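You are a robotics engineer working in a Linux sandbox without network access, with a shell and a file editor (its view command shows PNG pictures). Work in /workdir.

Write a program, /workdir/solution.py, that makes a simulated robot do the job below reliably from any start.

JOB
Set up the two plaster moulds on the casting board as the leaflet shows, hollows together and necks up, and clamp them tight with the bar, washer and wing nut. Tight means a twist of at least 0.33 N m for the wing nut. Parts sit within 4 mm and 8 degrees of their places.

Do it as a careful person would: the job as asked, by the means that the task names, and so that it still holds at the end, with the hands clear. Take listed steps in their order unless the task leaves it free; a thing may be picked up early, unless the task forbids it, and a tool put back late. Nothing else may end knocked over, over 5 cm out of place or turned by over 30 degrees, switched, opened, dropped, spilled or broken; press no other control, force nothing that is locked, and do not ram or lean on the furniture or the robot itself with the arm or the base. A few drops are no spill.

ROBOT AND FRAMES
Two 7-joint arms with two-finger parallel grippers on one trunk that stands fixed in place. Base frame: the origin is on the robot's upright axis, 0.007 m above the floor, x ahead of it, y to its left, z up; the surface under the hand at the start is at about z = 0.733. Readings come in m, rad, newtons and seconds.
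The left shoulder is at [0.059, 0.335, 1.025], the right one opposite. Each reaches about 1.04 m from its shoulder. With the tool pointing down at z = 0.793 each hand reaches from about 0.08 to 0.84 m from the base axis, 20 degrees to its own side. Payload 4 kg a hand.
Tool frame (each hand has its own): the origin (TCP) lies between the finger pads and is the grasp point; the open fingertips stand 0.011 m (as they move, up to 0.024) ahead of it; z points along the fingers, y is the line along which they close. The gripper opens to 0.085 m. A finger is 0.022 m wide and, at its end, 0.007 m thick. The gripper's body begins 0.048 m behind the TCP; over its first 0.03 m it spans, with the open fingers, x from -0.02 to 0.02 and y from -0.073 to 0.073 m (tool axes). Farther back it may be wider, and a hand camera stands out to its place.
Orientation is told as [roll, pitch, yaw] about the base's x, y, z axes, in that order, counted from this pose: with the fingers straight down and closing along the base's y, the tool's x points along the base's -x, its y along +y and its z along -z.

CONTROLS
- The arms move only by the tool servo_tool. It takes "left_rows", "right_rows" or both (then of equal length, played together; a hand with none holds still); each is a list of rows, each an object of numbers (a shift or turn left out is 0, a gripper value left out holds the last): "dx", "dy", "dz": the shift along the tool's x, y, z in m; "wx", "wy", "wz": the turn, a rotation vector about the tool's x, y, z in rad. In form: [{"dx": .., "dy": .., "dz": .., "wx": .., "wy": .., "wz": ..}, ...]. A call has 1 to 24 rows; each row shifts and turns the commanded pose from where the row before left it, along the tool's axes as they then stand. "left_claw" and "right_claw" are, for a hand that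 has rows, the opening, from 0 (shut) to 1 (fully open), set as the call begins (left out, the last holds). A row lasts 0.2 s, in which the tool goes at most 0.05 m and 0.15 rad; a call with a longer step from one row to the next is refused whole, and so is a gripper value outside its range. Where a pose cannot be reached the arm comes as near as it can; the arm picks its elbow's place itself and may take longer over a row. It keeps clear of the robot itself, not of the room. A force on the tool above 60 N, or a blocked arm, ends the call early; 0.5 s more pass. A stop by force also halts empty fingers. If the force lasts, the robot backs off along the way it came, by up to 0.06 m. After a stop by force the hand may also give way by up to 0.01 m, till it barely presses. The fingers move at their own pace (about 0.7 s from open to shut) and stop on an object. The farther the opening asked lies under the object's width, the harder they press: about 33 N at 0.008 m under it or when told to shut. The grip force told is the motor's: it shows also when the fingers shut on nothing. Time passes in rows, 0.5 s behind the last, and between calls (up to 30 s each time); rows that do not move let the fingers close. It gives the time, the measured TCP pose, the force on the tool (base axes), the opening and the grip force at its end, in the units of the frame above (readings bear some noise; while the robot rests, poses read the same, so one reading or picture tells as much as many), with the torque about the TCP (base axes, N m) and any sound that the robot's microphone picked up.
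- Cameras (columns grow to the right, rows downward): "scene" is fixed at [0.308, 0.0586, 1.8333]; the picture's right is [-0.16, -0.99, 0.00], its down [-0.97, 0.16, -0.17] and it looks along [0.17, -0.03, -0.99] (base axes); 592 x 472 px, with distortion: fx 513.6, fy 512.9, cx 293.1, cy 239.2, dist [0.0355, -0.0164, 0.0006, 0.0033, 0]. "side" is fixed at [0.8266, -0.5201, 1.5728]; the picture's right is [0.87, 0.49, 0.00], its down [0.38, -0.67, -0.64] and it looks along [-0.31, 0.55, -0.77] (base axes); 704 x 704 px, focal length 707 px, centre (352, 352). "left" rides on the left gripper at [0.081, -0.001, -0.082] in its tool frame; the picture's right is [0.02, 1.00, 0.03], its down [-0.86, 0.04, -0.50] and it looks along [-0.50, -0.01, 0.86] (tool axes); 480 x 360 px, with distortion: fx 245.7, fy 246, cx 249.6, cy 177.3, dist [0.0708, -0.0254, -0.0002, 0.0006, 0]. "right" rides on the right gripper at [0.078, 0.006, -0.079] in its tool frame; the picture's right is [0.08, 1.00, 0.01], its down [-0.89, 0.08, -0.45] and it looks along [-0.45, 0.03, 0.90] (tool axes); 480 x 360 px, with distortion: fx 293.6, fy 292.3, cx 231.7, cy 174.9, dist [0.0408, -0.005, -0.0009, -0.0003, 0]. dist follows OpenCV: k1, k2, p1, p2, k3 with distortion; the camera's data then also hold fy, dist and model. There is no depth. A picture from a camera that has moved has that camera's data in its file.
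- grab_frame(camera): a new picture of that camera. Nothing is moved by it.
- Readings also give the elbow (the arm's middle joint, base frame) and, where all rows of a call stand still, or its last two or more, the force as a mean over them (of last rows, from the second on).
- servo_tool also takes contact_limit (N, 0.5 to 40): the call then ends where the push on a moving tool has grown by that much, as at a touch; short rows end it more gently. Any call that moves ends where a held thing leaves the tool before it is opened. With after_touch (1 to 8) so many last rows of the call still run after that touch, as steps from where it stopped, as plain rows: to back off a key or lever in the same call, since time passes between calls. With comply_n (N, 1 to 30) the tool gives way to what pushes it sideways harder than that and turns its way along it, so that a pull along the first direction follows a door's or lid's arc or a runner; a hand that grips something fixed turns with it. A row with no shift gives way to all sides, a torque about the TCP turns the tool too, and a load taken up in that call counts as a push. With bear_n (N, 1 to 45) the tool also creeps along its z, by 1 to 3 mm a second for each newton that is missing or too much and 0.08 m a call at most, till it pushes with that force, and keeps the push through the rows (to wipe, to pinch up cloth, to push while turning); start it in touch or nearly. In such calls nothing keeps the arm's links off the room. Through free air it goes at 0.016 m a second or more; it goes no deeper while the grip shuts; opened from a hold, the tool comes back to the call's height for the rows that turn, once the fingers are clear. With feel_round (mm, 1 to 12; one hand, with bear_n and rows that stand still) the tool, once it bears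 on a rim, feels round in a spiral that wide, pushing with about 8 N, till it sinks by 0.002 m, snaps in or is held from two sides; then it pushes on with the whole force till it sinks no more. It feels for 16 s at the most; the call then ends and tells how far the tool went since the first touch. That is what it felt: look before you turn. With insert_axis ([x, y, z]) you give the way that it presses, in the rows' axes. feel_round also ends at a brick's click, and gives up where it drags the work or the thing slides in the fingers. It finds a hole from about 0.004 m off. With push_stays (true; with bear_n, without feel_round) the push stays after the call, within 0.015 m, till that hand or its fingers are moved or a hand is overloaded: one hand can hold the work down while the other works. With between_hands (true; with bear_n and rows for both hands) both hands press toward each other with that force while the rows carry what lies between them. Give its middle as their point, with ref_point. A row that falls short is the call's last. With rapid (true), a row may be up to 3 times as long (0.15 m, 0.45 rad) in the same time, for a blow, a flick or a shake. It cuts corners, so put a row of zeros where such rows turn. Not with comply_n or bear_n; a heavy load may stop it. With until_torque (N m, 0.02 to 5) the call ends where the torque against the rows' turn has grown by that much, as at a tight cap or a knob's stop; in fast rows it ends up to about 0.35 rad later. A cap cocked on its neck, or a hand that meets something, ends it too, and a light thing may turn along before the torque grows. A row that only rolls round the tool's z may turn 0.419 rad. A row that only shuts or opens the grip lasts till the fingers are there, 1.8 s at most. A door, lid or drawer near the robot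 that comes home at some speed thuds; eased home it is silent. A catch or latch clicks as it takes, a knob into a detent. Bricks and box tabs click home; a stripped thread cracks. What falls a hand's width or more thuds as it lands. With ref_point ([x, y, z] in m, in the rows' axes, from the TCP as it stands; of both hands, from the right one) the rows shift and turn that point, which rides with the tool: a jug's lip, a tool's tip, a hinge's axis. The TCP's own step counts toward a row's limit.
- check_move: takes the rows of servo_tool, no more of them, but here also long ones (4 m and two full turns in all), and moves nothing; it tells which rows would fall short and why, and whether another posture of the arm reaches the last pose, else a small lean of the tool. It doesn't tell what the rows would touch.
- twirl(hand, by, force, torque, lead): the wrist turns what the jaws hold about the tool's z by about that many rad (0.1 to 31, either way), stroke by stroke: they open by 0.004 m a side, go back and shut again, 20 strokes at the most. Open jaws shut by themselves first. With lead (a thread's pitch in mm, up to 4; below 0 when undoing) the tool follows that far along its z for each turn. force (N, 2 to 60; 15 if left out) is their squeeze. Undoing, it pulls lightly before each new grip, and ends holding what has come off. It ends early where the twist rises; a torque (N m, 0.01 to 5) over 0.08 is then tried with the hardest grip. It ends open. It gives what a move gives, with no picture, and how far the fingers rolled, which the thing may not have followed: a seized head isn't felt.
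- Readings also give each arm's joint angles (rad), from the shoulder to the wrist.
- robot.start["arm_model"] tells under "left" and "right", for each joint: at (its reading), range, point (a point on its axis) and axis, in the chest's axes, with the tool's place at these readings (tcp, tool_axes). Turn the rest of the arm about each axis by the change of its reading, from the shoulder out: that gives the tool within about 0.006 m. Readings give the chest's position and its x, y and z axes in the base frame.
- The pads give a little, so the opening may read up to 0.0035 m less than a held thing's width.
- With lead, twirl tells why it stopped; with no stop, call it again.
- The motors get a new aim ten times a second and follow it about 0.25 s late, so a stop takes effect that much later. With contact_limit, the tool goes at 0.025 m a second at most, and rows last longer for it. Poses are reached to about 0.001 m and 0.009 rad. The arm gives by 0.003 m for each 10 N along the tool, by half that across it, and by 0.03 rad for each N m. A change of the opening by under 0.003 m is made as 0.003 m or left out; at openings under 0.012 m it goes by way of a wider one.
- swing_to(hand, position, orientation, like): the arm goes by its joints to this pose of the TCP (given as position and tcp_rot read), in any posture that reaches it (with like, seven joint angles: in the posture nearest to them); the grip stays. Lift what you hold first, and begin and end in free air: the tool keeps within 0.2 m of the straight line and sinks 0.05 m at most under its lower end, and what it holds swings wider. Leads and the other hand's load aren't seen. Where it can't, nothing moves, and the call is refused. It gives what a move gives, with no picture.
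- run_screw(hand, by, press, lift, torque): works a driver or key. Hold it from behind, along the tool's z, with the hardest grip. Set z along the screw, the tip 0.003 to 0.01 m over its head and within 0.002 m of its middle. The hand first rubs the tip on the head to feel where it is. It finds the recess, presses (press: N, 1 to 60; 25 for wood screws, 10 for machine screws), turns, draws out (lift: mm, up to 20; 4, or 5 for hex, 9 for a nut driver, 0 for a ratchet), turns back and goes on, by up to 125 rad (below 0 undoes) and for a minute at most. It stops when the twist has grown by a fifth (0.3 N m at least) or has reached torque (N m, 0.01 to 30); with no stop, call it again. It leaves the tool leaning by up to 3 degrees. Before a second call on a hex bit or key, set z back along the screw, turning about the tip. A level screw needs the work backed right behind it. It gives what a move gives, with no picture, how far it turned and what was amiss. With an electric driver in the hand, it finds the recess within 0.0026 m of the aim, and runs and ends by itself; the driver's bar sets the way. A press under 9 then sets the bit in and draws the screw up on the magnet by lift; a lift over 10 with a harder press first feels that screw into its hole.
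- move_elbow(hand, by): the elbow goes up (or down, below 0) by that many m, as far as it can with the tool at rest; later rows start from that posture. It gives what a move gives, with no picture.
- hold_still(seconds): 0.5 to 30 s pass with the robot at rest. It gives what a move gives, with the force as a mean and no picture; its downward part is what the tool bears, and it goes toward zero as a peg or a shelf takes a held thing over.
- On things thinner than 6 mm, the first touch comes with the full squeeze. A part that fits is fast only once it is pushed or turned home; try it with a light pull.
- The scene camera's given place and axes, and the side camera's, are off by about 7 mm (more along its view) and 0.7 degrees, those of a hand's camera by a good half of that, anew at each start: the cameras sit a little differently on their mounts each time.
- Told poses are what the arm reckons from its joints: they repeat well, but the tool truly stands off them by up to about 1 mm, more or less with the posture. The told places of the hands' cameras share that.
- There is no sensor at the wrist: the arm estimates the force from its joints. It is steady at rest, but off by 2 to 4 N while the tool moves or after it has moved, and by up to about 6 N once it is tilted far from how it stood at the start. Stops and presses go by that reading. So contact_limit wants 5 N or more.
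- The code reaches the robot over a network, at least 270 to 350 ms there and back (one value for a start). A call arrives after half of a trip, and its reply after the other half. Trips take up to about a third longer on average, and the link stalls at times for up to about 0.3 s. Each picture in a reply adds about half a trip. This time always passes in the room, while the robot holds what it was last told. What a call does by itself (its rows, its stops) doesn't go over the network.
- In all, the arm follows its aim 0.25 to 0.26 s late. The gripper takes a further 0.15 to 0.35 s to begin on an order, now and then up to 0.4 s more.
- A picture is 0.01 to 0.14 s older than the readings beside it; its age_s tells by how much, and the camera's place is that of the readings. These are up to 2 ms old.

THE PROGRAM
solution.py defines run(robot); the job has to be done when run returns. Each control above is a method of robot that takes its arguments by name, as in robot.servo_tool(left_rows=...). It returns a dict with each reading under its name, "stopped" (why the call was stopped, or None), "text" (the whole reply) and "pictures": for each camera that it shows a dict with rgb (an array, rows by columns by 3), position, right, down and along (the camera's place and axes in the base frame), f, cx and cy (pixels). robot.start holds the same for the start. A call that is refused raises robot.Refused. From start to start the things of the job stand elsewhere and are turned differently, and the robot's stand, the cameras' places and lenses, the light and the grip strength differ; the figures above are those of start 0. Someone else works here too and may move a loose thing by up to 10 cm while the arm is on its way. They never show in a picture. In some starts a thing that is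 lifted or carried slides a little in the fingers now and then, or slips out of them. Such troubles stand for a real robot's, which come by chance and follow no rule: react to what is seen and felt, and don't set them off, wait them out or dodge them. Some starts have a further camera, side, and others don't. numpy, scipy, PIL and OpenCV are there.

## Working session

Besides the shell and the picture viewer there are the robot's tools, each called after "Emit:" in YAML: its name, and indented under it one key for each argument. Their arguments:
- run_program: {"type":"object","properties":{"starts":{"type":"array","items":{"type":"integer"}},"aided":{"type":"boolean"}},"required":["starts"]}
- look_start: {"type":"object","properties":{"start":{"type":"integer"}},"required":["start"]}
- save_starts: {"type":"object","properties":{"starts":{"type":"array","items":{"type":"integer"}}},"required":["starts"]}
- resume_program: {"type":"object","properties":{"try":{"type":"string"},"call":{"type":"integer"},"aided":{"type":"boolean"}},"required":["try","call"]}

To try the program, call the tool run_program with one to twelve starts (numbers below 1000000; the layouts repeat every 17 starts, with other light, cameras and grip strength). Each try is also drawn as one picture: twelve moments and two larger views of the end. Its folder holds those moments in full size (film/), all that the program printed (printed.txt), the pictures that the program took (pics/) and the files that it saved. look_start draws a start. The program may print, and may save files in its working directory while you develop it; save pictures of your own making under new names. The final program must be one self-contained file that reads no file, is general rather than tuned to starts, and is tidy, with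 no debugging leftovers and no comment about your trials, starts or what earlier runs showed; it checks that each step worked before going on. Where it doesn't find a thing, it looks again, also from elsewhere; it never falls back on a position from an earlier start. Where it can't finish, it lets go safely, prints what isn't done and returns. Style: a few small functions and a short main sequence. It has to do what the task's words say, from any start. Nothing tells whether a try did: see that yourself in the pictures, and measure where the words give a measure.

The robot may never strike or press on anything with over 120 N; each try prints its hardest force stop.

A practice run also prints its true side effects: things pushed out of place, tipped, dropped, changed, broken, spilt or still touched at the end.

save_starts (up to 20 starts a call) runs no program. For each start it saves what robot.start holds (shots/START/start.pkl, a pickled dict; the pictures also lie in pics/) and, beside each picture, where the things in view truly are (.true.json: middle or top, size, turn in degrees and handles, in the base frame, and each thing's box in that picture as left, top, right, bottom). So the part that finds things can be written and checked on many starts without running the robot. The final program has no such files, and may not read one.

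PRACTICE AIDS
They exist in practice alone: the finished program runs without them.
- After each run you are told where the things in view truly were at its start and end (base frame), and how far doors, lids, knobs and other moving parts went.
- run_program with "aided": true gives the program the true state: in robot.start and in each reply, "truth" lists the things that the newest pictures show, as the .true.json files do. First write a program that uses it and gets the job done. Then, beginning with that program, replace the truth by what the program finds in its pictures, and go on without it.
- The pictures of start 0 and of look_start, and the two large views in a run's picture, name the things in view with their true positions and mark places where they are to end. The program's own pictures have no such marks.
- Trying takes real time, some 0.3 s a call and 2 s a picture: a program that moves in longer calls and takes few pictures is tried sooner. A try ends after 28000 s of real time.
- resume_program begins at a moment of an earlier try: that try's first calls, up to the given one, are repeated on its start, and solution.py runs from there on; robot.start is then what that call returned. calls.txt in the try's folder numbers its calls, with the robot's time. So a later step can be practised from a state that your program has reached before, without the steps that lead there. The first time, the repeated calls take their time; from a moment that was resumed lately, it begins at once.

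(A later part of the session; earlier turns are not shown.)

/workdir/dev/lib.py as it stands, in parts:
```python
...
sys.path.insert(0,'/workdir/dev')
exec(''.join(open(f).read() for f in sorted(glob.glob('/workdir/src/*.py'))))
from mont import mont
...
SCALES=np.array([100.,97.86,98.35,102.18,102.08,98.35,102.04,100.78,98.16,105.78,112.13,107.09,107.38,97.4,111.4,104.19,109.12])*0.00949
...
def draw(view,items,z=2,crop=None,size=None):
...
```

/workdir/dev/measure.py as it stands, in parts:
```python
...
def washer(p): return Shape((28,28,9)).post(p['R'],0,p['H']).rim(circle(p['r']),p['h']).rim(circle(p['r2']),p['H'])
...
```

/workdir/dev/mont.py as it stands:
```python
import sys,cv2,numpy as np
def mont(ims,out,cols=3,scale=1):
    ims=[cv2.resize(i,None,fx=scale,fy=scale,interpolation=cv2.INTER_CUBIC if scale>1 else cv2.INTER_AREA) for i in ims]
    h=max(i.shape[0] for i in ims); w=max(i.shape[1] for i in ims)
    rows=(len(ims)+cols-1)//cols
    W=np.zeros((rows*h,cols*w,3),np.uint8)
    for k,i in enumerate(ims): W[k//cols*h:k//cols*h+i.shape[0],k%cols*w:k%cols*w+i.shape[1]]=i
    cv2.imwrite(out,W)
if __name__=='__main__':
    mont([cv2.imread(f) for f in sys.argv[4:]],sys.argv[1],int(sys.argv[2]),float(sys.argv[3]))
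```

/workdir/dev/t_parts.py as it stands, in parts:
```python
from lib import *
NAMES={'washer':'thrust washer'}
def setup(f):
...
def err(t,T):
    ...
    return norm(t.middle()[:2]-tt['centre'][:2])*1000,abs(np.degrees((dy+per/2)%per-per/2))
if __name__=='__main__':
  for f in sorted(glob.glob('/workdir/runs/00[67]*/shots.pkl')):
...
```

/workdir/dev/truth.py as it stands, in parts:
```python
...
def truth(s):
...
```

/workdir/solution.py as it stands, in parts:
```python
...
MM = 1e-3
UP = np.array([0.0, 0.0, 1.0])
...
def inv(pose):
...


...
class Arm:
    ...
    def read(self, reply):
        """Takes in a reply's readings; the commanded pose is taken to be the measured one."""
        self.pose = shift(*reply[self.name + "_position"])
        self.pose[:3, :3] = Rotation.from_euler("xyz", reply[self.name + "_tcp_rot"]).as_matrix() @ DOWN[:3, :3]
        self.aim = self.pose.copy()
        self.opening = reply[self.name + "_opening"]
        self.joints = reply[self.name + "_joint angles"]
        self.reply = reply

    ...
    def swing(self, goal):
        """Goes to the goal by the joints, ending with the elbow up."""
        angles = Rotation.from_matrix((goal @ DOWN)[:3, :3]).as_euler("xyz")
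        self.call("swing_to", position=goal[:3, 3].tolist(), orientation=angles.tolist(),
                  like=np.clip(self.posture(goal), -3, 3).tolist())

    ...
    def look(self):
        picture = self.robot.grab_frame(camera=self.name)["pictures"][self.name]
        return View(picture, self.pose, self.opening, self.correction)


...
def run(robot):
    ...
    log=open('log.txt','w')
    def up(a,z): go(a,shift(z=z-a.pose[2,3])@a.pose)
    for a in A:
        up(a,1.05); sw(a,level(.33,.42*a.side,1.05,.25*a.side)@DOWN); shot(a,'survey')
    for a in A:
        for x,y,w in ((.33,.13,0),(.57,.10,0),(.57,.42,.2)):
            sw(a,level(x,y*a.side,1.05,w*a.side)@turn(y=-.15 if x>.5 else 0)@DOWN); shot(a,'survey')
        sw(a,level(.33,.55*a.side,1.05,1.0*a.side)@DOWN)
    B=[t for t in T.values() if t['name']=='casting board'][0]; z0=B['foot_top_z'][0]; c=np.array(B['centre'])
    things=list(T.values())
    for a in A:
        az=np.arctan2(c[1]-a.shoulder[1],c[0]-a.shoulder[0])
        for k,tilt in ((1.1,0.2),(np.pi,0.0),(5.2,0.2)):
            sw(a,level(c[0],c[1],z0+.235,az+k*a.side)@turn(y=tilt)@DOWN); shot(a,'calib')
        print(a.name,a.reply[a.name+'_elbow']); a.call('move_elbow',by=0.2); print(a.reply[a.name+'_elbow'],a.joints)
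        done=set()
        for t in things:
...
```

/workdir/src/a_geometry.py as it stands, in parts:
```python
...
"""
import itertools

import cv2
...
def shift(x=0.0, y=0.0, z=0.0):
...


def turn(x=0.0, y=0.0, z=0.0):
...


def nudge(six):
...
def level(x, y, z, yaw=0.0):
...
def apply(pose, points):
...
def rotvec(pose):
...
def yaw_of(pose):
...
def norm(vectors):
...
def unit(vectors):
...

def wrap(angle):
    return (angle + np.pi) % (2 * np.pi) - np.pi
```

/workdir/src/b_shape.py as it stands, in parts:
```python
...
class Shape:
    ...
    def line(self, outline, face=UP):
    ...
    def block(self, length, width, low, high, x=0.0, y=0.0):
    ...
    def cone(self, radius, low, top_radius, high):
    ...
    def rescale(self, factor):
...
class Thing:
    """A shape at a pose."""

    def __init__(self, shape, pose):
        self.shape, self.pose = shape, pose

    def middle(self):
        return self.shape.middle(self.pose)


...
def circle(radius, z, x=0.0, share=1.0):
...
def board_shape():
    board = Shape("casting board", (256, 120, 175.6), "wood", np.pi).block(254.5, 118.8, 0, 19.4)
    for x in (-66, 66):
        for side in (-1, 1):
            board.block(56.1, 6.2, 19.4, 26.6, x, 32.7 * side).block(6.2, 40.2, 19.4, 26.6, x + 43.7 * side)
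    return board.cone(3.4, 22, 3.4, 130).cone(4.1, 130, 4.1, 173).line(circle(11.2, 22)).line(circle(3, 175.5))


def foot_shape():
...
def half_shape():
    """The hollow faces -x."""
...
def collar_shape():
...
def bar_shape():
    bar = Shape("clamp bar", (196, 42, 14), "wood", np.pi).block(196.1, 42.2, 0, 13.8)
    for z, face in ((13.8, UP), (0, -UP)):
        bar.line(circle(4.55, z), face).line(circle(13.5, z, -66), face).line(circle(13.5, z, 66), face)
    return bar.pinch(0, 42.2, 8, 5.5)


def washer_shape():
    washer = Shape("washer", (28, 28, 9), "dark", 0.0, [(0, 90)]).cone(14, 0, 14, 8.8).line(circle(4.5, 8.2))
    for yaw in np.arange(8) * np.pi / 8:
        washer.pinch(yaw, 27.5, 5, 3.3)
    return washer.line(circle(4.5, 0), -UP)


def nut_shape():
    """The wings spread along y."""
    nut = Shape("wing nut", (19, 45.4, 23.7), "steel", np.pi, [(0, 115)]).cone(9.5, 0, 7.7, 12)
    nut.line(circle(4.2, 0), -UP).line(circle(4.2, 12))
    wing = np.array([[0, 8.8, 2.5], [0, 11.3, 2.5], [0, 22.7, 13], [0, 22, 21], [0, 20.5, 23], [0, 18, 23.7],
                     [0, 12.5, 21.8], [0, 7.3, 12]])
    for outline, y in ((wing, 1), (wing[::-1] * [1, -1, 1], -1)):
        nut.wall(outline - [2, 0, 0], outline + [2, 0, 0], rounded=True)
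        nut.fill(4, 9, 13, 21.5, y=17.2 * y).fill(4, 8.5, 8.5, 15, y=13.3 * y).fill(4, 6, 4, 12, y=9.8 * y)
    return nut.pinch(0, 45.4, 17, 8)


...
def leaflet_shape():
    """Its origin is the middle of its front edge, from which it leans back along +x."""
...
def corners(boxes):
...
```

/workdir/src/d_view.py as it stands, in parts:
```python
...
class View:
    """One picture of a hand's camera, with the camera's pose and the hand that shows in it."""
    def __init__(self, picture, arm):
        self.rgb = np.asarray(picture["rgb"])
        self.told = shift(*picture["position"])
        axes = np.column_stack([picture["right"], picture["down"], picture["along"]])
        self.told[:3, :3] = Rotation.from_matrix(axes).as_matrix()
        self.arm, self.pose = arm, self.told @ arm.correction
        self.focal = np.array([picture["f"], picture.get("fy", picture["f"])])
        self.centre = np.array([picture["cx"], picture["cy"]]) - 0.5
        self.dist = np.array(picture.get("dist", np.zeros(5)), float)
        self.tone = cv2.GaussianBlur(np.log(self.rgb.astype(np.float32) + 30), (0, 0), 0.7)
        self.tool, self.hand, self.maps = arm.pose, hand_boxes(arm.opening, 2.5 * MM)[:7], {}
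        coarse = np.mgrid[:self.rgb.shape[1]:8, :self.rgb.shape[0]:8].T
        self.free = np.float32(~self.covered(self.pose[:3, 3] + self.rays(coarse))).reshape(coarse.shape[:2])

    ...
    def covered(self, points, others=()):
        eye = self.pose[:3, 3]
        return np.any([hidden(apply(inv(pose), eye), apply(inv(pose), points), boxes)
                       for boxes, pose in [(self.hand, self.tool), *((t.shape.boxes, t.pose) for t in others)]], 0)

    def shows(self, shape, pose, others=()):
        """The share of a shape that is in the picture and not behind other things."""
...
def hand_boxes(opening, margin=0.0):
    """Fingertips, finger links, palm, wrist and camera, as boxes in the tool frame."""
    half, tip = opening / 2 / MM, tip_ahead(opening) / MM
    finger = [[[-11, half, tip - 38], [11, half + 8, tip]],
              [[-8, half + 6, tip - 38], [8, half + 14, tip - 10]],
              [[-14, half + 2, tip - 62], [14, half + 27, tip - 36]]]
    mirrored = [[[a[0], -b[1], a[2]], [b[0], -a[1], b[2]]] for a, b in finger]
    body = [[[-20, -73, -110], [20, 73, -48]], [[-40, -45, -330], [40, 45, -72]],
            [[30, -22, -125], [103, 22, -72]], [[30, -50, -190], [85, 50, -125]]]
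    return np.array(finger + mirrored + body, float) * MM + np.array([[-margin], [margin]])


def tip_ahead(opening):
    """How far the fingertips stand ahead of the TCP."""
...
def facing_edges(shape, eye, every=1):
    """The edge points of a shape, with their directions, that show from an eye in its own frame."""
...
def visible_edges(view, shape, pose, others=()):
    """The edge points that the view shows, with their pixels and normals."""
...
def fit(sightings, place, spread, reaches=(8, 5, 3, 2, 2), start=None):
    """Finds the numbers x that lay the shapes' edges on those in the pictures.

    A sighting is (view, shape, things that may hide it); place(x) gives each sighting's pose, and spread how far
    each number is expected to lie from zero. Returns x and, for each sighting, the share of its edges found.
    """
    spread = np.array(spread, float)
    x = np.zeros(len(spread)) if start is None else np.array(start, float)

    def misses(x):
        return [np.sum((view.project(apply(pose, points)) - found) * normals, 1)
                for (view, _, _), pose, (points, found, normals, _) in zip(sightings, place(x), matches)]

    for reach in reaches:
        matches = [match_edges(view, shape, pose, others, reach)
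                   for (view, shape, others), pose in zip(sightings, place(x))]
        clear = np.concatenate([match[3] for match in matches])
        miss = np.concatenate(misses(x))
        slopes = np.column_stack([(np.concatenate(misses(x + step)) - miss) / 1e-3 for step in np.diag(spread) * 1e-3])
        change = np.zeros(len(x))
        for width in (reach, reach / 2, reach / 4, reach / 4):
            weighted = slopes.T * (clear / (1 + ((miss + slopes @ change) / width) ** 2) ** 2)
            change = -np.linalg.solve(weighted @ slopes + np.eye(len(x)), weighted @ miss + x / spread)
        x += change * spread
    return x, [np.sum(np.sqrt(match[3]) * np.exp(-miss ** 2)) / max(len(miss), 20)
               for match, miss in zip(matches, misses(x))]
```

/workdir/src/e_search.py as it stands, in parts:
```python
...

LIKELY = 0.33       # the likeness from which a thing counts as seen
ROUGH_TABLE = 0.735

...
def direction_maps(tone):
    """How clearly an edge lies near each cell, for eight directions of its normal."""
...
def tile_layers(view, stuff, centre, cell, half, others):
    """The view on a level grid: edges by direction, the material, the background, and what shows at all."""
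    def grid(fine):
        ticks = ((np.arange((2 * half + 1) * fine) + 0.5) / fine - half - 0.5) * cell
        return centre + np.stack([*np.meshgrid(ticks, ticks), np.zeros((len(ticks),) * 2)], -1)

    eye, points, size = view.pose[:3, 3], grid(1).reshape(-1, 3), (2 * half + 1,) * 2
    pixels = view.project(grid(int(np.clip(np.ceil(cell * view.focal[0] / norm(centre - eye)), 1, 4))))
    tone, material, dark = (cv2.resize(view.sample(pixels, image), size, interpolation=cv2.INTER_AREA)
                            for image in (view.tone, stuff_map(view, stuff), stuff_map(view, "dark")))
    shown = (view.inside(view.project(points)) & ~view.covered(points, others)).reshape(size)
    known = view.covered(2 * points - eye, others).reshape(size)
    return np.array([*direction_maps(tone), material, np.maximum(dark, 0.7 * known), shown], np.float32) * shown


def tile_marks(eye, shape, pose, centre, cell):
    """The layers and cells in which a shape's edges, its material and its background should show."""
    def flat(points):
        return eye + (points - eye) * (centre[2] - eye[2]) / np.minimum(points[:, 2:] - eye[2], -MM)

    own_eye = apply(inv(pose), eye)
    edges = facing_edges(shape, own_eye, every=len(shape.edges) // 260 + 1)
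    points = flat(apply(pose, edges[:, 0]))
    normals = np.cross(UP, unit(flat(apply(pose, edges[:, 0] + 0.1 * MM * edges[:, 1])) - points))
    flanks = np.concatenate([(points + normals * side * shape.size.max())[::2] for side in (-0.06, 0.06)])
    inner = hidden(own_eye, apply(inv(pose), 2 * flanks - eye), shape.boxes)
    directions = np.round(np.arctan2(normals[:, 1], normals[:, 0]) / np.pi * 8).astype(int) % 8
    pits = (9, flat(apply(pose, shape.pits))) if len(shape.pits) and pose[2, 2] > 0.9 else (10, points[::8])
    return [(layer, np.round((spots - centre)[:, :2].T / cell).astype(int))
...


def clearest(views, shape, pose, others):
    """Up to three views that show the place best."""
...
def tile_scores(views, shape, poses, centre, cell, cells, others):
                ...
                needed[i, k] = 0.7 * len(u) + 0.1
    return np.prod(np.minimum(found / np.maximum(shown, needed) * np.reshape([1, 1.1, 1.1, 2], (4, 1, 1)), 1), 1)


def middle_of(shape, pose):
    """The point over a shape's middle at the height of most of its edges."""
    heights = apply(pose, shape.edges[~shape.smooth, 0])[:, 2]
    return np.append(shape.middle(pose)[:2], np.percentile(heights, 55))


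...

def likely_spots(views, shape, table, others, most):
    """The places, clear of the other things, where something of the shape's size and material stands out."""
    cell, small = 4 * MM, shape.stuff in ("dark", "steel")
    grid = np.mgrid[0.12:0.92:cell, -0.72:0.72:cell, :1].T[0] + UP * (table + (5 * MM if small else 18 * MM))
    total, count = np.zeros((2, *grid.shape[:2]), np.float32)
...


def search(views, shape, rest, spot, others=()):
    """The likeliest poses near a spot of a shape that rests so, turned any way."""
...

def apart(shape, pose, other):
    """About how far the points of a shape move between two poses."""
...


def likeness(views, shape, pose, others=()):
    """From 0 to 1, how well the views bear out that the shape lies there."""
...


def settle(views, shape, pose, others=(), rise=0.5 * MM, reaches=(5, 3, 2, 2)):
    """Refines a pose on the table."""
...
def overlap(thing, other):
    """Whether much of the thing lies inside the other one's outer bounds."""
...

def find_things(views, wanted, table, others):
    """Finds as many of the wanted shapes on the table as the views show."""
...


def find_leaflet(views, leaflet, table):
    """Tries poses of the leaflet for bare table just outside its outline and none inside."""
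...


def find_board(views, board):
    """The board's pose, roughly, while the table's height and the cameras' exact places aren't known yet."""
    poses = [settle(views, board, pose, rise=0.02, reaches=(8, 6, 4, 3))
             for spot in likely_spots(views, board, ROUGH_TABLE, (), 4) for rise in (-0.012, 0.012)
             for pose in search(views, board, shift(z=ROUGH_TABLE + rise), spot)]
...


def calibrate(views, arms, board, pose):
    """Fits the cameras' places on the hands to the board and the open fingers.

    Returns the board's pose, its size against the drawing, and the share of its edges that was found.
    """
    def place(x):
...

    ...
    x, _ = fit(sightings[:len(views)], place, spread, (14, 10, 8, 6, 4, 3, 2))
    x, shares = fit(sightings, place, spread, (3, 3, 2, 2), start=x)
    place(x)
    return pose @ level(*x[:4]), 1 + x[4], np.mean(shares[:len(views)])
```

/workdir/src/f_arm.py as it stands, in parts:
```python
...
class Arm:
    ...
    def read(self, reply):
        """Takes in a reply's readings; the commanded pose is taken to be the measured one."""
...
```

View /tmp/a.png

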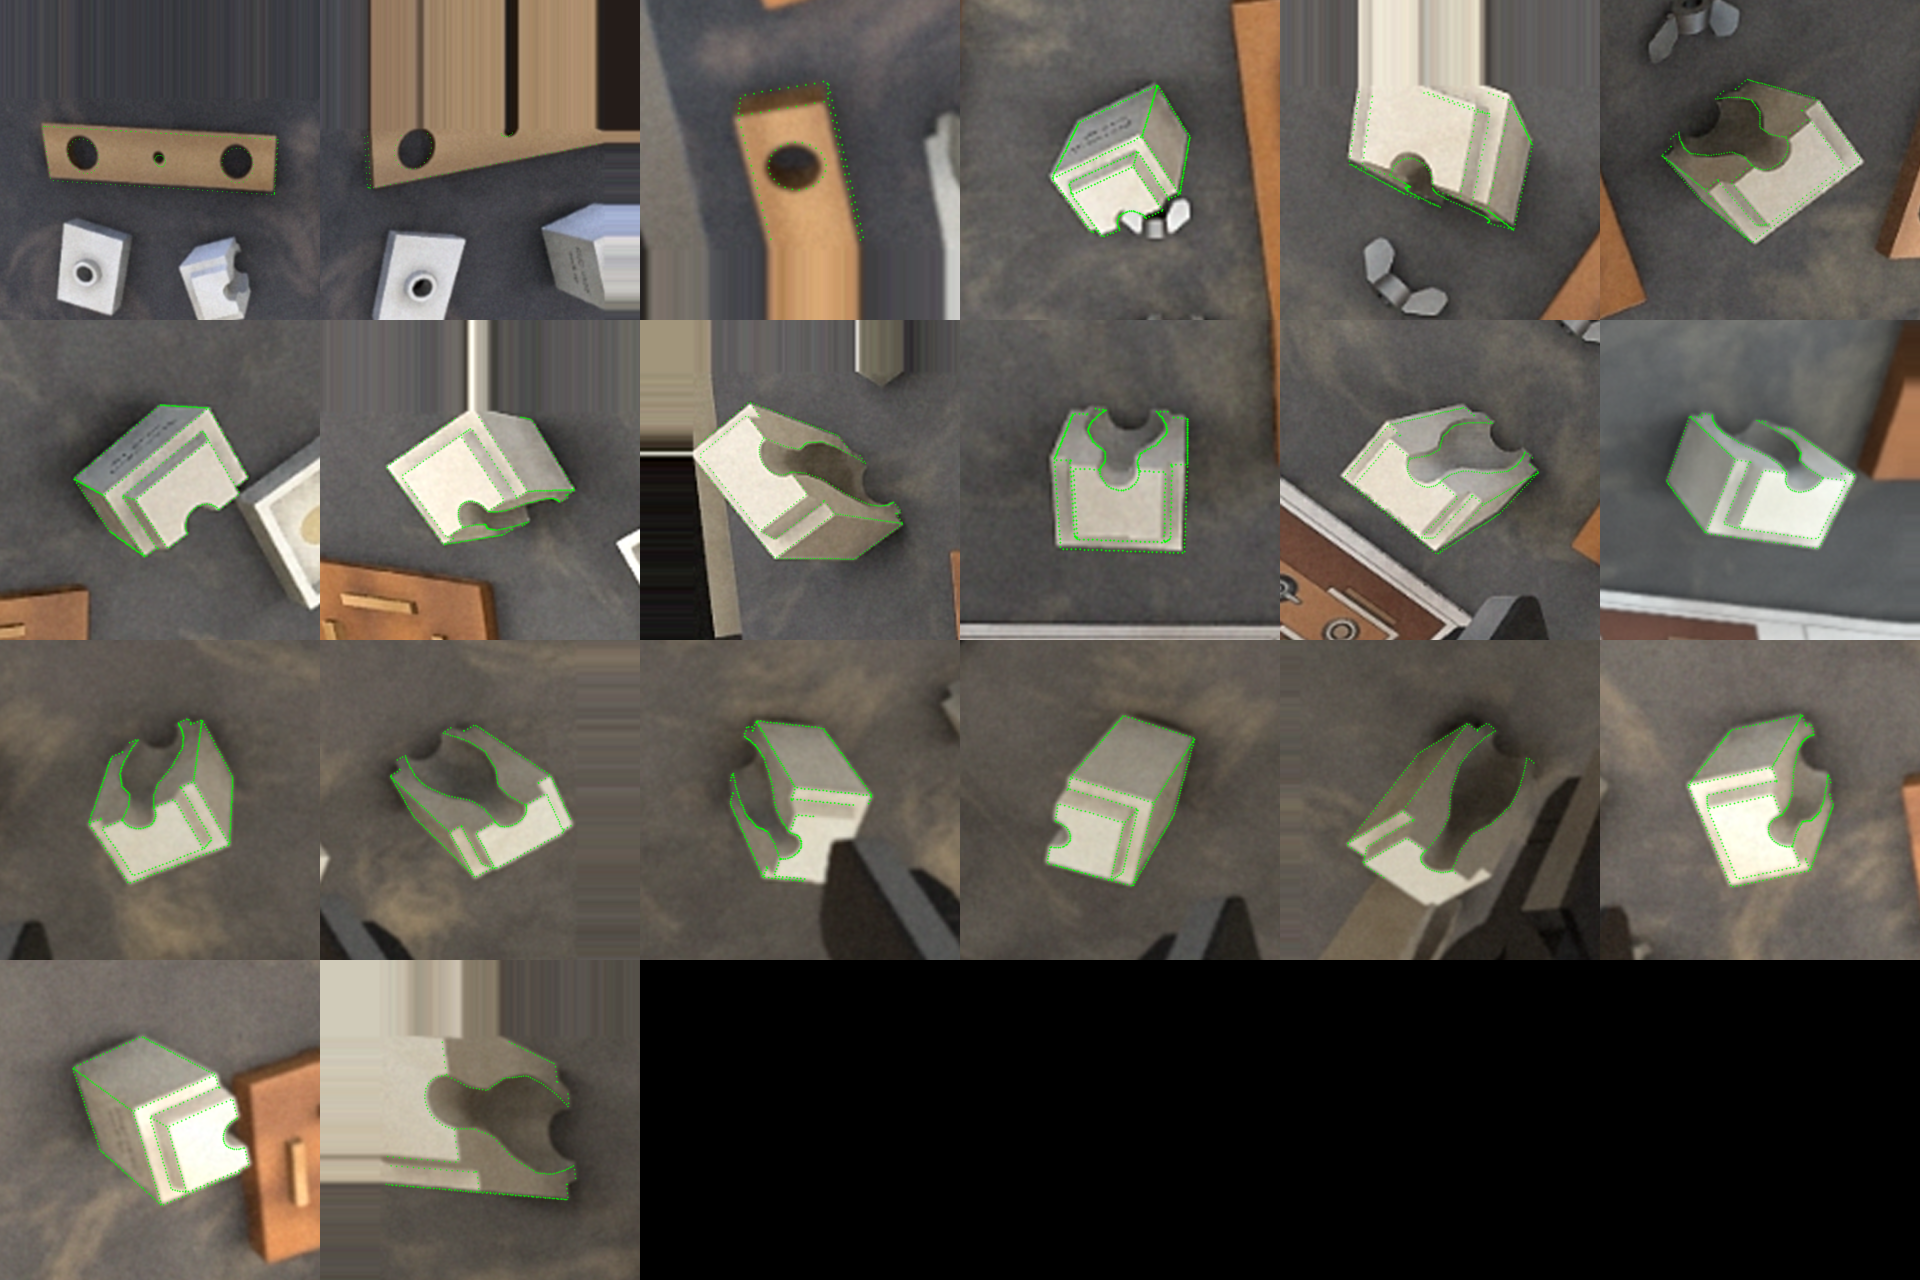

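```bash
cd /workdir && python3 - <<'E'
p='src/e_search.py'; s=open(p).read()
s=s.replace("def likely_spots(views, shape, table, others, most):","def likely_spots(views, shape, height, others, most):")
s=s.replace("UP * (table + (5 * MM if small else 18 * MM))","UP * height")
s=s.replace("likely_spots(views, board, ROUGH_TABLE, (), 4)","likely_spots(views, board, ROUGH_TABLE + 0.02, (), 5)")
s=s.replace("[1, 1.1, 1.1, 2]","[1, 1.4, 1.1, 2]")
a=s.index('def find_things'); b=s.index('def find_leaflet')
s=s[:a]+'''def guesses(views, shape, rest, spots, others):
    """Things of that shape, resting so near the spots, that the views may show, each with its likeness."""
    poses = [settle(views, shape, pose, others) for spot in spots for pose in search(views, shape, rest, spot, others)]
    return [Thing(shape, pose, likeness(views, shape, pose, others)) for pose in poses]


def find_things(views, wanted, table, others):
    """Finds as many of the wanted shapes on the table as the views show, the plainest first."""
    found, wanted = [], list(wanted)
    for stuff, (enough, any_rest) in itertools.product(("wood", "white", "steel", "dark"), ((0.62, 0), (LIKELY, 1))):
        count, known, tried = sum(shape.stuff == stuff for shape in wanted), others + found, []
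        for shape in (shape for shape in dict.fromkeys(wanted) if shape.stuff == stuff and (any_rest or count > 1)):
            for rest in (resting(shape, rest, table) for rest in shape.rests[:None if any_rest else 1]):
                spots = likely_spots(views, shape, middle_of(shape, rest)[2], known, count + 7)
                tried += guesses(views, shape, rest, spots, known)
        for thing in sorted(tried, key=lambda thing: -thing.score):
            if thing.score > enough and thing.shape in wanted and not any(overlap(thing, t) for t in others + found):
                found.append(thing)
                wanted.remove(thing.shape)
    return found


'''+s[b:]
s=s.replace('''    """The point over a shape's middle at the height of most of its edges."""
    heights = apply(pose, shape.edges[~shape.smooth, 0])[:, 2]
    return np.append(shape.middle(pose)[:2], np.percentile(heights, 55))
''','''    """The point over a shape's middle at the height of most edges that show from above."""
    middle = shape.middle(pose)
    return np.append(middle[:2], np.median(apply(pose, facing_edges(shape, apply(inv(pose), middle + UP))[:, 0])[:, 2]))
''')
s=s.replace("[[a[0]","[[a[0]")
open(p,'w').write(s)
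p='src/b_shape.py'; s=open(p).read()
s=s.replace('''    """A shape at a pose."""

    def __init__(self, shape, pose):
        self.shape, self.pose = shape, pose
''','''    """A shape at a pose, with how well the pictures bore that out."""

    def __init__(self, shape, pose, score=0.0):
        self.shape, self.pose, self.score = shape, pose, score
''')
s=s.replace('''"wood", np.pi).block(196.1, 42.2, 0, 13.8)
''','''"wood", np.pi, pits=[[-66, 0, 7], [66, 0, 7]]).block(196.1, 42.2, 0, 13.8)
''')
open(p,'w').write(s)
E
cd dev; export OMP_NUM_THREADS=1 OPENBLAS_NUM_THREADS=1; (python3 t_parts.py 1 15 18 27 3 5 > /tmp/o1 2>&1 &  python3 t_parts.py 11 16 23 31 8 9 >/tmp/o2 2>&1; wait); cat /tmp/o1 /tmp/o2
```

```text
1 [0.67 0.33 0.14] sc 0.12% q0.80 11 b0.95 f0.90 f0.89 c0.87 c0.86 h0.82 h0.81 h0.78 h0.74 n0.74 w0.60 4 16s
15 [ 0.16 -0.07 -1.35] sc 0.53% q0.74 11 b0.92 c0.86 h0.82 c0.80(!3 1) h0.77 h0.76 h0.74 f0.74 f0.66 n0.55 w0.52 4 15s
18 [-0.3   0.04  0.14] sc 0.11% q0.77 11 b0.94 f0.88 h0.87 c0.85 h0.84 c0.84 f0.84 h0.83 h0.80 n0.71 w0.67 4 16s
27 [-0.28  0.23 -0.17] sc 0.01% q0.76 11 b0.93 f0.87 h0.83 h0.83 c0.82 c0.81 h0.80 f0.80 h0.79 n0.69 w0.56 4 15s
3 [ 0.18 -0.1  -0.57] sc 0.38% q0.76 11 b0.90 f0.92 f0.89 h0.85 h0.84 h0.84 c0.84 c0.82 h0.81 n0.66 w0.78(!460 0) 4 14s
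5 [-0.54 -0.95 -0.07] sc 0.22% q0.81 11 b0.92 f0.89 f0.87 c0.87 h0.83 c0.83 h0.79 h0.77 h0.76 n0.76 w0.79 4 15s
11 [-0.07  0.57 -0.22] sc 0.15% q0.80 11 b0.97 f0.92 c0.85 f0.84 h0.82 c0.77 h0.65 h0.64 h0.59 n0.75 w0.65 4 18s
16 [-0.91  0.54 -1.09] sc 0.34% q0.78 11 b0.93 f0.89 f0.87 h0.84 c0.84 h0.84 c0.83 h0.80 h0.79 n0.74 w0.60 4 14s
23 [-0.2  -0.3  -0.46] sc 0.07% q0.78 11 b0.94 f0.91 f0.89 c0.87 c0.80 h0.79 h0.78 h0.77 h0.74 n0.73 w0.50 4 15s
31 [-0.23  0.45  0.64] sc -0.06% q0.74 11 b0.96 c0.88 c0.86 f0.86 h0.86 h0.85 h0.82 f0.78 h0.75 n0.71 w0.75 3 15s
8 [-0.01 -0.   -0.09] sc 0.08% q0.81 11 b0.95 h0.85 f0.84 h0.84 c0.83 h0.80 f0.79 h0.76 c0.76 n0.73 w0.63 4 15s
9 [ 0.56 -0.29  0.14] sc 0.37% q0.79 11 b0.94 f0.91 f0.89 c0.88 c0.86 h0.84 h0.79 h0.76 h0.76 n0.79 w0.80 4 14s
```

```bash
cd /workdir && python3 - <<'E'
p='src/e_search.py'; s=open(p).read()
s=s.replace('''    return np.array([*direction_maps(tone), material, np.maximum(dark, 0.7 * known), shown], np.float32) * shown
''','''    pit = np.clip((cv2.blur(tone, (half | 1,) * 2) - tone).mean(2) / 0.15 - 0.5, 0, 1)
    return np.array([*direction_maps(tone), material, np.maximum(dark, 0.7 * known), shown, pit], np.float32) * shown
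''').replace("the background, and what shows at all","the background, what shows at all, and pits")
s=s.replace("pits = (9, flat","pits = (11, flat")
open(p,'w').write(s)
p='src/b_shape.py'; s=open(p).read()
s=s.replace('''"dark", 0.0, [(0, 90)]).cone(14, 0, 14, 8.8).line(circle(4.5, 8.2))''','''"dark", 0.0, [(0, 90)], pits=circle(1.5, 7)[::6]).cone(14, 0, 14, 8.8)''').replace("return washer.line(circle(4.5, 0), -UP)","return washer.line(circle(4.5, 8.2)).line(circle(4.5, 0), -UP)")
open(p,'w').write(s)
E
cd dev; cat > /tmp/v8.py <<'E'
import sys; sys.path.insert(0,'/workdir/dev')
from t_parts import *
ims=[]
for f in sorted(glob.glob('/workdir/runs/00[67]*/shots.pkl'))[int(sys.argv[1])::2]:
    s,V,B,L,SH,T,sc,q=setup(f); SV=[v for v in V if v.tag=='survey']+[v for v in V if v.tag=='calib'][:3]; z=B.pose[2,3]
    K=[B,L]+[Thing(SH[t['name'].split()[1]],level(*t['centre'][:2],z,np.radians(t['yaw']))) for t in T if t['name'].split()[0] in('mould','clamp')]
    o=str(s)
    for k in('nut','washer'):
        sh=SH[k]
        for r in sh.rests:
            r=resting(sh,r,z); G=sorted(guesses(SV,sh,r,likely_spots(SV,sh,middle_of(sh,r)[2],K,10),K),key=lambda t:-t.score)
            o+=f' | {k}{r[2,2]:.0f} '+' '.join('%.2f@%.0f'%(t.score,err(t,T)[0]) for t in G[:3])
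            for t in [t for t in G if err(t,T)[0]>30 and t.score>.4][:1]: ims.append(draw(clearest(SV,sh,t.pose,K)[0],[(sh,t.pose)],z=3,crop=60,size=240))
    print(o)
if ims: mont(ims,f'/tmp/a{sys.argv[1]}.png',8,1)
E
export OMP_NUM_THREADS=1 OPENBLAS_NUM_THREADS=1; rm -f /tmp/a?.png; (python3 /tmp/v8.py 0 & python3 /tmp/v8.py 1; wait); python3 mont.py /tmp/a.png 1 1 /tmp/a?.png
```

```text
15 | nut1 0.39@532 0.38@530 0.36@529 | nut-0 0.55@1 0.39@481 0.38@406 | washer1 0.52@1 0.24@539 0.18@808 | washer0 0.48@357 0.46@357 0.43@355
27 | nut1 0.36@0 0.36@344 0.36@1 | nut-0 0.69@1 0.36@456 0.36@567 | washer1 0.56@1 0.34@353 0.10@142 | washer0 0.46@348 0.46@335 0.38@333
5 | nut1 0.42@14 0.41@1 0.40@14 | nut-0 0.77@1 0.42@343 0.42@236 | washer1 0.79@1 0.48@350 0.18@277 | washer0 0.50@341 0.49@351 0.48@10
16 | nut1 0.39@278 0.37@4 0.36@278 | nut-0 0.74@1 0.45@325 0.42@309 | washer1 0.60@0 0.30@288 0.08@529 | washer0 0.45@10 0.41@292 0.41@7
31 | nut1 0.38@9 0.36@16 0.36@132 | nut-0 0.71@1 0.36@104 0.35@119 | washer1 0.75@1 0.40@119 0.13@457 | washer0 0.45@113 0.42@113 0.39@10
9 | nut1 0.46@1 0.40@16 0.36@12 | nut-0 0.79@1 0.41@148 0.39@144 | washer1 0.80@1 0.26@344 0.03@496 | washer0 0.47@348 0.46@331 0.44@348
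1 | nut1 0.40@73 0.39@74 0.37@73 | nut-0 0.74@1 0.42@114 0.39@110 | washer1 0.60@1 0.20@75 0.09@148 | washer0 0.45@8 0.41@8 0.40@8
18 | nut1 0.39@76 0.37@78 0.37@14 | nut-0 0.71@1 0.41@404 0.38@67 | washer1 0.67@1 0.27@75 0.12@152 | washer0 0.50@9 0.46@5 0.45@6
3 | nut1 0.40@16 0.38@439 0.38@16 | nut-0 0.66@0 0.52@586 0.49@587 | washer1 0.57@1 0.33@469 0.26@448 | washer0 0.78@460 0.74@461 0.69@458
11 | nut1 0.36@17 0.36@13 0.36@1 | nut-0 0.75@0 0.44@478 0.42@441 | washer1 0.65@0 0.46@118 0.43@208 | washer0 0.43@194 0.42@9 0.40@9
23 | nut1 0.38@14 0.38@117 0.37@14 | nut-0 0.73@1 0.39@371 0.38@372 | washer1 0.50@1 0.36@111 0.25@344 | washer0 0.43@323 0.43@294 0.41@269
8 | nut1 0.44@324 0.41@8 0.39@424 | nut-0 0.73@0 0.43@624 0.43@624 | washer1 0.63@1 0.39@432 0.17@385 | washer0 0.60@344 0.52@420 0.44@417
```

View /tmp/a.png

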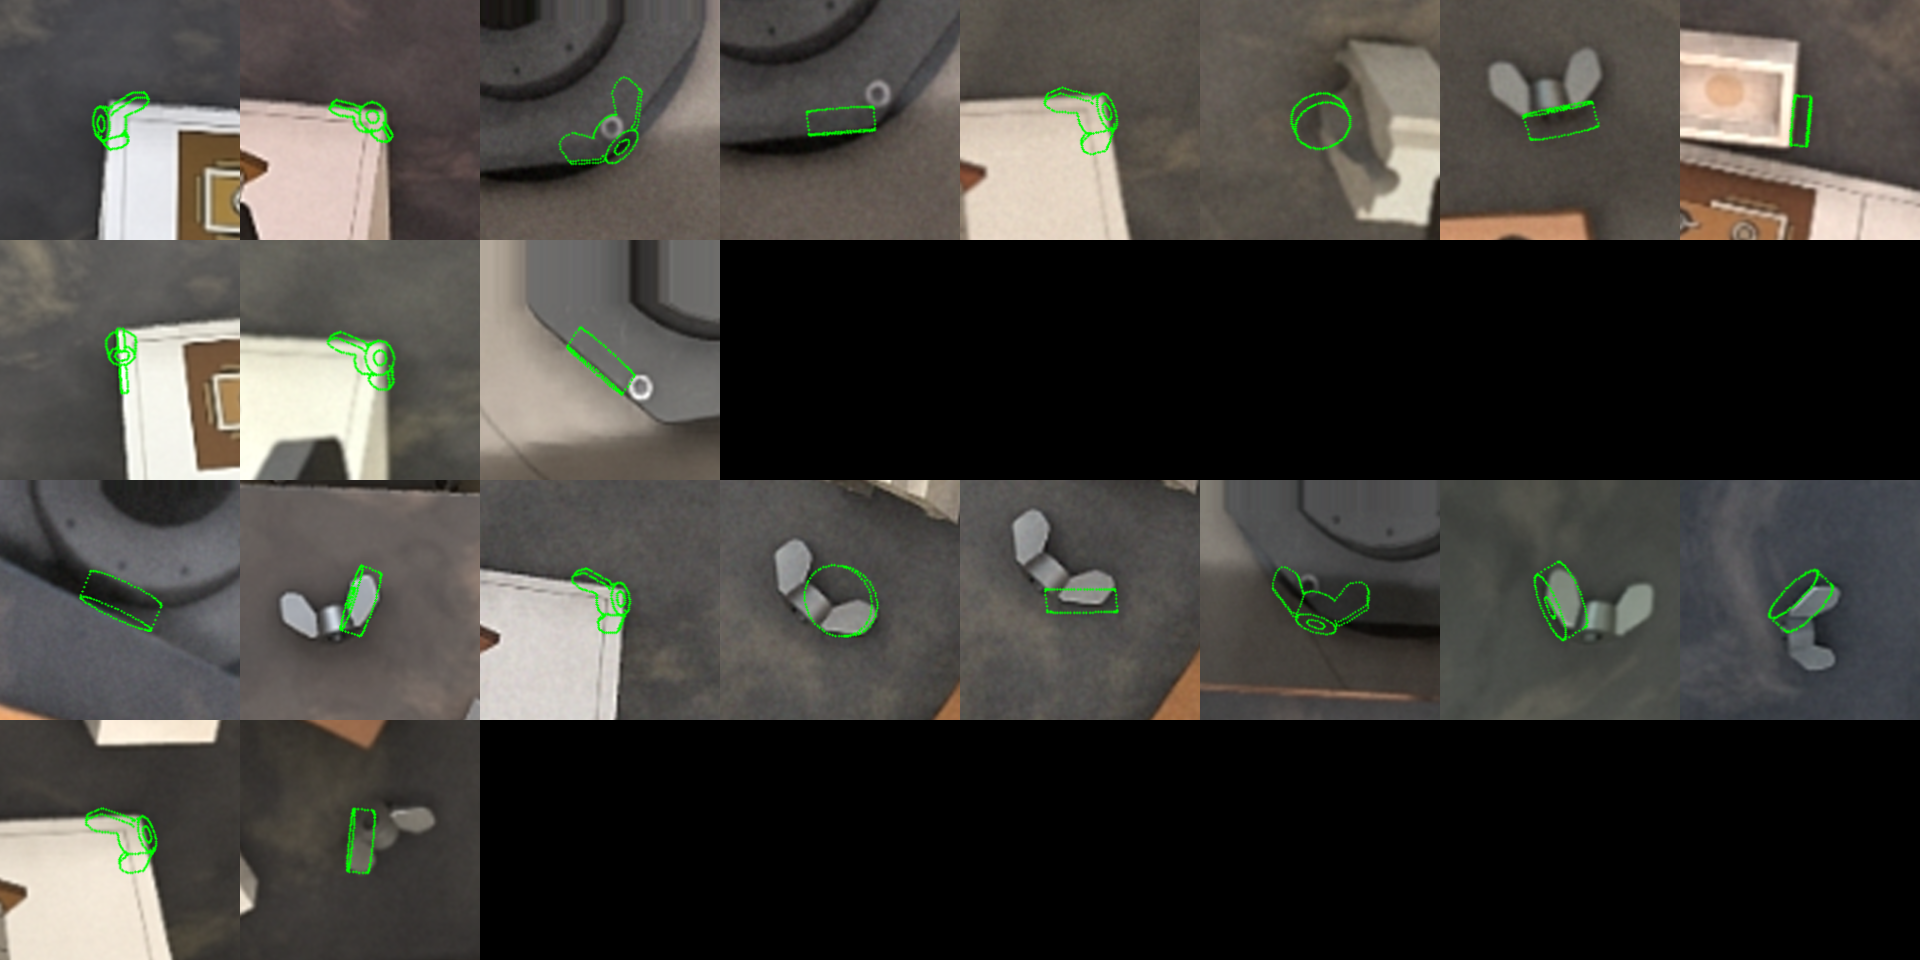

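```bash
cd /workdir && python3 - <<'E'
p='src/b_shape.py'; s=open(p).read()
s=s.replace('"dark", 0.0, [(0, 90)], pits','"dark", 0.0, pits')
open(p,'w').write(s)
p='src/d_view.py'; s=open(p).read()
s=s.replace('''        self.tool, self.hand, self.maps = arm.pose, hand_boxes(arm.opening, 2.5 * MM)[:7], {}
''','''        self.tool, self.maps = arm.pose, {}
        self.near = [(hand_boxes(arm.opening, 2.5 * MM)[:7], arm.pose)]     # the hand and what it holds
''').replace("[(self.hand, self.tool), *((t","[*self.near, *((t")
s=s.replace('''            [[30, -22, -125], [103, 22, -72]], [[30, -50, -190], [85, 50, -125]]]''','''            [[30, -22, -125], [103, 22, -72]], [[30, -50, -190], [85, 50, -125]], [[-75, -75, -385], [75, 75, -250]]]''')
open(p,'w').write(s)
p='src/e_search.py'; s=open(p).read()
s=s.replace('LIKELY = 0.33       # the likeness from which a thing counts as seen','LIKELY = {"wood": 0.55, "white": 0.48, "steel": 0.46, "dark": 0.3}      # the likeness from which a thing counts as seen')
s=s.replace('''    for stuff, (enough, any_rest) in itertools.product(("wood", "white", "steel", "dark"), ((0.62, 0), (LIKELY, 1))):
''','''    for stuff, any_rest in itertools.product(LIKELY, (False, True)):
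        enough = LIKELY[stuff] if any_rest else CERTAIN
''').replace("ROUGH_TABLE = 0.735","CERTAIN = 0.66\nROUGH_TABLE = 0.735").replace("0.12:0.92:cell, -0.72:0.72","0.17:0.92:cell, -0.7:0.7")
a=s.index('def apart'); b=s.index('def likeness')
s=s[:a]+'''def twin(shape, pose, like):
    """Of the poses in which the shape looks the same as in this one, the nearest to like."""
    spin = yaw_of(inv(pose) @ like)
    return pose @ turn(z=np.round(spin / shape.period) * shape.period if shape.period else spin)


def apart(shape, pose, other):
    """About how far the points of a shape move between two poses."""
    swung = norm(rotvec(inv(twin(shape, pose, other)) @ other)) * shape.size[:2].max() / 2
    return norm(shape.middle(pose) - shape.middle(other)) + swung


'''+s[b:]
s+='''def track(views, group, others):
    """Refits things that move as one on the level; returns the share of their edges that was found."""
    root, poses = group[0].pose, [thing.pose for thing in group]
    sightings = [(view, thing.shape, [t for t in others if t is not thing]) for view in views for thing in group]

    def place(x):
        return [root @ level(*x) @ inv(root) @ pose for pose in poses] * len(views)

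    x, share = fit(sightings, place, [3 * MM, 3 * MM, 0.05 * MM, 0.03], (6, 4, 3, 2, 2))
    if share > FOUND:
        for thing, pose in zip(group, place(x)):
            thing.pose = pose
    return share


def held_pose(view, shape, grasp):
    """Refits the tool's pose on a held shape, which may have slid or swung between the pads."""
    def place(x):
        return [view.tool @ shift(z=0.01) @ nudge(x) @ shift(z=-0.01) @ inv(grasp)]

    best, spread = (0.0, None), [5 * MM, 0.2 * MM, 5 * MM, 0.004, 0.1, 0.004]
    for pitch, across, out in itertools.product((0, -0.15, 0.15), (0, -5 * MM, 5 * MM), (0, 4 * MM, 8 * MM, -4 * MM)):
        x, share = fit([(view, shape, ())], place, spread, (8, 6, 4, 3, 2, 2), [across, 0, out, 0, pitch, 0])
        best = max(best, (share, x), key=lambda pair: pair[0])
        if share > 0.6:
            break
    log("   held", shape.name, "share %.2f" % best[0], best[1] * 1000)  # DEV
    return inv(place(best[1])[0]) @ view.tool if best[0] > FOUND else None


'''
s=s.replace("CERTAIN = 0.66\n","CERTAIN = 0.66\nFOUND = 0.3         # the share of its edges from which a fitted thing counts as seen\n")
s=s.replace("x, shares = fit(sightings, place, spread, (3","x, share = fit(sightings, place, spread, (3").replace("np.mean(shares[:len(views)])","share").replace("the share of its edges that was found.\n    \"\"\"","the share of edges that was found.\n    \"\"\"")
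open(p,'w').write(s)
p='src/d_view.py'; s=open(p).read()
a=s.index("    return x, [np.sum")
s=s[:a]+'''    return x, np.sum(np.sqrt(clear) * np.exp(-np.concatenate(misses(x)) ** 2)) / max(len(clear), 30)


'''
s=s.replace("Returns x and, for each sighting, the share of its edges found.","Returns x and the share of the edges that was found.")
open(p,'w').write(s)
E
cat > src/f_arm.py <<'E'
# ---------------------------------------------------------------- the arms

DOWN = np.diag([-1.0, 1.0, -1.0, 1.0])
UPPER_ARM, FOREARM, HAND = 0.4208, 0.3143, 0.3095
WIDE_OPEN = 0.085


class Stuck(Exception):
    """The job can't go on."""


class Dropped(Exception):
    """The held thing has left the fingers."""


class Arm:
    def __init__(self, robot, name):
        self.robot, self.name = robot, name
        self.side = 1 if name == "left" else -1
        self.shoulder = np.add(robot.start["chest position"], robot.start["arm_model"][name]["point"][1])
        self.correction = np.eye(4)     # how its camera sits against the told place
        self.holding = 0.0              # the width of what it holds
        self.read(robot.start)

    def read(self, reply):
        """Takes in a reply's readings; the commanded pose is taken to be the measured one."""
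        self.pose = shift(*reply[self.name + "_position"])
        self.pose[:3, :3] = Rotation.from_euler("xyz", reply[self.name + "_tcp_rot"]).as_matrix() @ DOWN[:3, :3]
        self.aim = self.pose.copy()
        self.opening = reply[self.name + "_opening"]
        self.joints = reply[self.name + "_joint angles"]
        self.reply = reply
        if self.opening < self.holding - 8 * MM:
            self.holding = 0.0
            raise Dropped

    def call(self, control, **arguments):
        self.read(getattr(self.robot, control)(hand=self.name, **arguments))

    def posture(self, poses):
        """The joint angles, with the elbow up, for a tool pose or an array of them."""
        wrist = poses[..., :3, 3] - HAND * poses[..., :3, 2] - self.shoulder
        span, way = np.minimum(norm(wrist), UPPER_ARM + FOREARM - 1e-6)[..., None], unit(wrist)
        along = np.minimum((UPPER_ARM ** 2 - FOREARM ** 2 + span ** 2) / (2 * span), UPPER_ARM)
        upper = along * way + np.sqrt(UPPER_ARM ** 2 - along ** 2) * unit(UP - way * way[..., 2:])
        fore, upper, elbow_axis = unit(span * way - upper), unit(upper), unit(np.cross(UP, way))
        wrist_axis = np.cross(fore, poses[..., :3, 2])
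        x, y, z = (dot(fore, poses[..., :3, k]) for k in range(3))
        return np.array([-self.side * np.arctan2(way[..., 1], way[..., 0]),
                         np.arctan2(dot(upper, np.cross(elbow_axis, UP)), upper[..., 2]),
                         0 * x, np.arccos(np.clip(dot(upper, fore), -1, 1)),
                         self.side * np.arctan2(dot(np.cross(elbow_axis, wrist_axis), fore), dot(elbow_axis, wrist_axis)),
                         np.arccos(np.clip(z, -1, 1)), -self.side * np.arctan2(y, x)])

    def strain(self, poses):
        """A cost for how near tool poses bring the joints to their limits; infinite out of reach."""
        swivel, _, _, elbow, twist, bend, roll = np.abs(self.posture(poses))
        cost = np.maximum(0.75 - elbow, 0) + np.maximum(elbow - 2.3, 0) + 2 * np.maximum(roll - 2.75, 0)
        within = (swivel < 2) & (elbow > 0.48) & (elbow < 2.45) & (twist < 2.6) & (bend > 0.25) & (bend < 1.9)
        return np.where(within, cost, np.inf)

    def leaned(self, pose):
        """The pose, tilted about the TCP as little as brings it within reach."""
        axis = unit(np.cross(UP, pose[:3, 3] - self.shoulder)) @ pose[:3, :3]
        tilted = (pose @ turn(*(axis * angle)) for angle in sorted(np.linspace(-0.7, 0.7, 57), key=abs))
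        return next((other for other in tilted if self.strain(other) < np.inf), pose)

    def swing(self, goal):
        """Goes to the goal by the joints, ending with the elbow up; failing that, in a straight line."""
        angles = Rotation.from_matrix((goal @ DOWN)[:3, :3]).as_euler("xyz")
        try:
            self.call("swing_to", position=goal[:3, 3].tolist(), orientation=angles.tolist(),
                      like=np.clip(self.posture(goal), -2.9, 2.9).tolist())
        except self.robot.Refused:
            self.move(goal)

    def move(self, goal, step=0.03, swing=0.12, opening=None, **options):
        """Moves in a straight line; tells whether it got there without a stop."""
        way, spin = goal[:3, 3] - self.aim[:3, 3], rotvec(inv(self.aim) @ goal)
        count = int(max(norm(way) / step, norm(spin) / swing)) + 1
        poses = [shift(*(way * t)) @ self.aim @ turn(*(spin * t)) for t in np.linspace(0, 1, count + 1)]
        steps = [inv(a) @ b for a, b in zip(poses, poses[1:])]
        if not self.play([[*step[:3, 3], *rotvec(step)] for step in steps], opening, **options):
            return False
        miss = inv(self.pose) @ goal
        arrived = norm(miss[:3, 3]) < 3 * MM and norm(rotvec(miss)) < 0.03
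        if arrived:
            self.aim = self.pose @ nudge(0.5 * np.concatenate([miss[:3, 3], rotvec(miss)]))
        return arrived

    def play(self, steps, opening=None, **options):
        """Plays rows of shifts and turns in the tool's axes; tells whether they ran without a stop."""
        rows = [dict(zip(("dx", "dy", "dz", "wx", "wy", "wz"), map(float, step))) for step in steps]
        if opening is not None:
            options[self.name + "_claw"] = float(np.clip(opening / WIDE_OPEN, 0, 1))
        for first in range(0, len(rows), 24):
            self.read(self.robot.servo_tool(**{self.name + "_rows": rows[first:first + 24]}, **options))
            if self.reply["stopped"]:
                return False
        return True

    def creep(self, goal, step=0.02, force=7):
        """Moves slowly, and stops at a touch."""
        return self.move(goal, step, contact_limit=force)

    def grip(self, width):
        """Shuts on a thing of that width; tells whether it is there."""
        self.play([np.zeros(6)], width - 0.012)
        self.holding = width if abs(self.opening + MM - width) < 3.5 * MM else 0.0
        return self.holding > 0

    def release(self, opening):
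        self.holding = 0.0
        self.play([np.zeros(6)], opening)

    def look(self):
        return View(self.robot.grab_frame(camera=self.name)["pictures"][self.name], self)


E
python3 - <<'E'
p='/workdir/src/a_geometry.py'; s=open(p).read()
s=s.replace("import itertools\n","import dataclasses\nimport functools\nimport itertools\n")
s=s.replace('''def wrap(angle):
    return (angle + np.pi) % (2 * np.pi) - np.pi
''','''def dot(a, b):
    return np.sum(a * b, -1)
''')
open(p,'w').write(s)
E
cat > src/g_plan.py <<'E'
# ---------------------------------------------------------------- choosing grasps

class Relief:
    """The height of what stands at each spot of the table, a little widened."""
    CELL = 2 * MM

    def __init__(self, things, table):
        self.table, self.heights = table, np.full((900, 600), table, np.float32)
        boxes = [box for thing in things for box in apply(thing.pose, corners(thing.shape.boxes))]
        for box in sorted(boxes, key=lambda box: box[:, 2].max()):
            cv2.fillConvexPoly(self.heights, cv2.convexHull(self.cells(box)), box[:, 2].max())
        self.heights[:, :int(0.16 / self.CELL)] = 0.89      # the robot's own chest
        self.heights = cv2.dilate(self.heights, np.ones((3, 3)))

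    def cells(self, points):
        return np.clip(np.round(points[..., :2] / self.CELL) + [0, 450], 0, [599, 899]).astype(np.int32)

    def at(self, points, values=None):
        column, row = self.cells(points).T
        return (self.heights if values is None else values)[row, column]

    def admits(self, tool, width, gap):
        """Whether the hand can come down to there, with that gap beside a thing of that width."""
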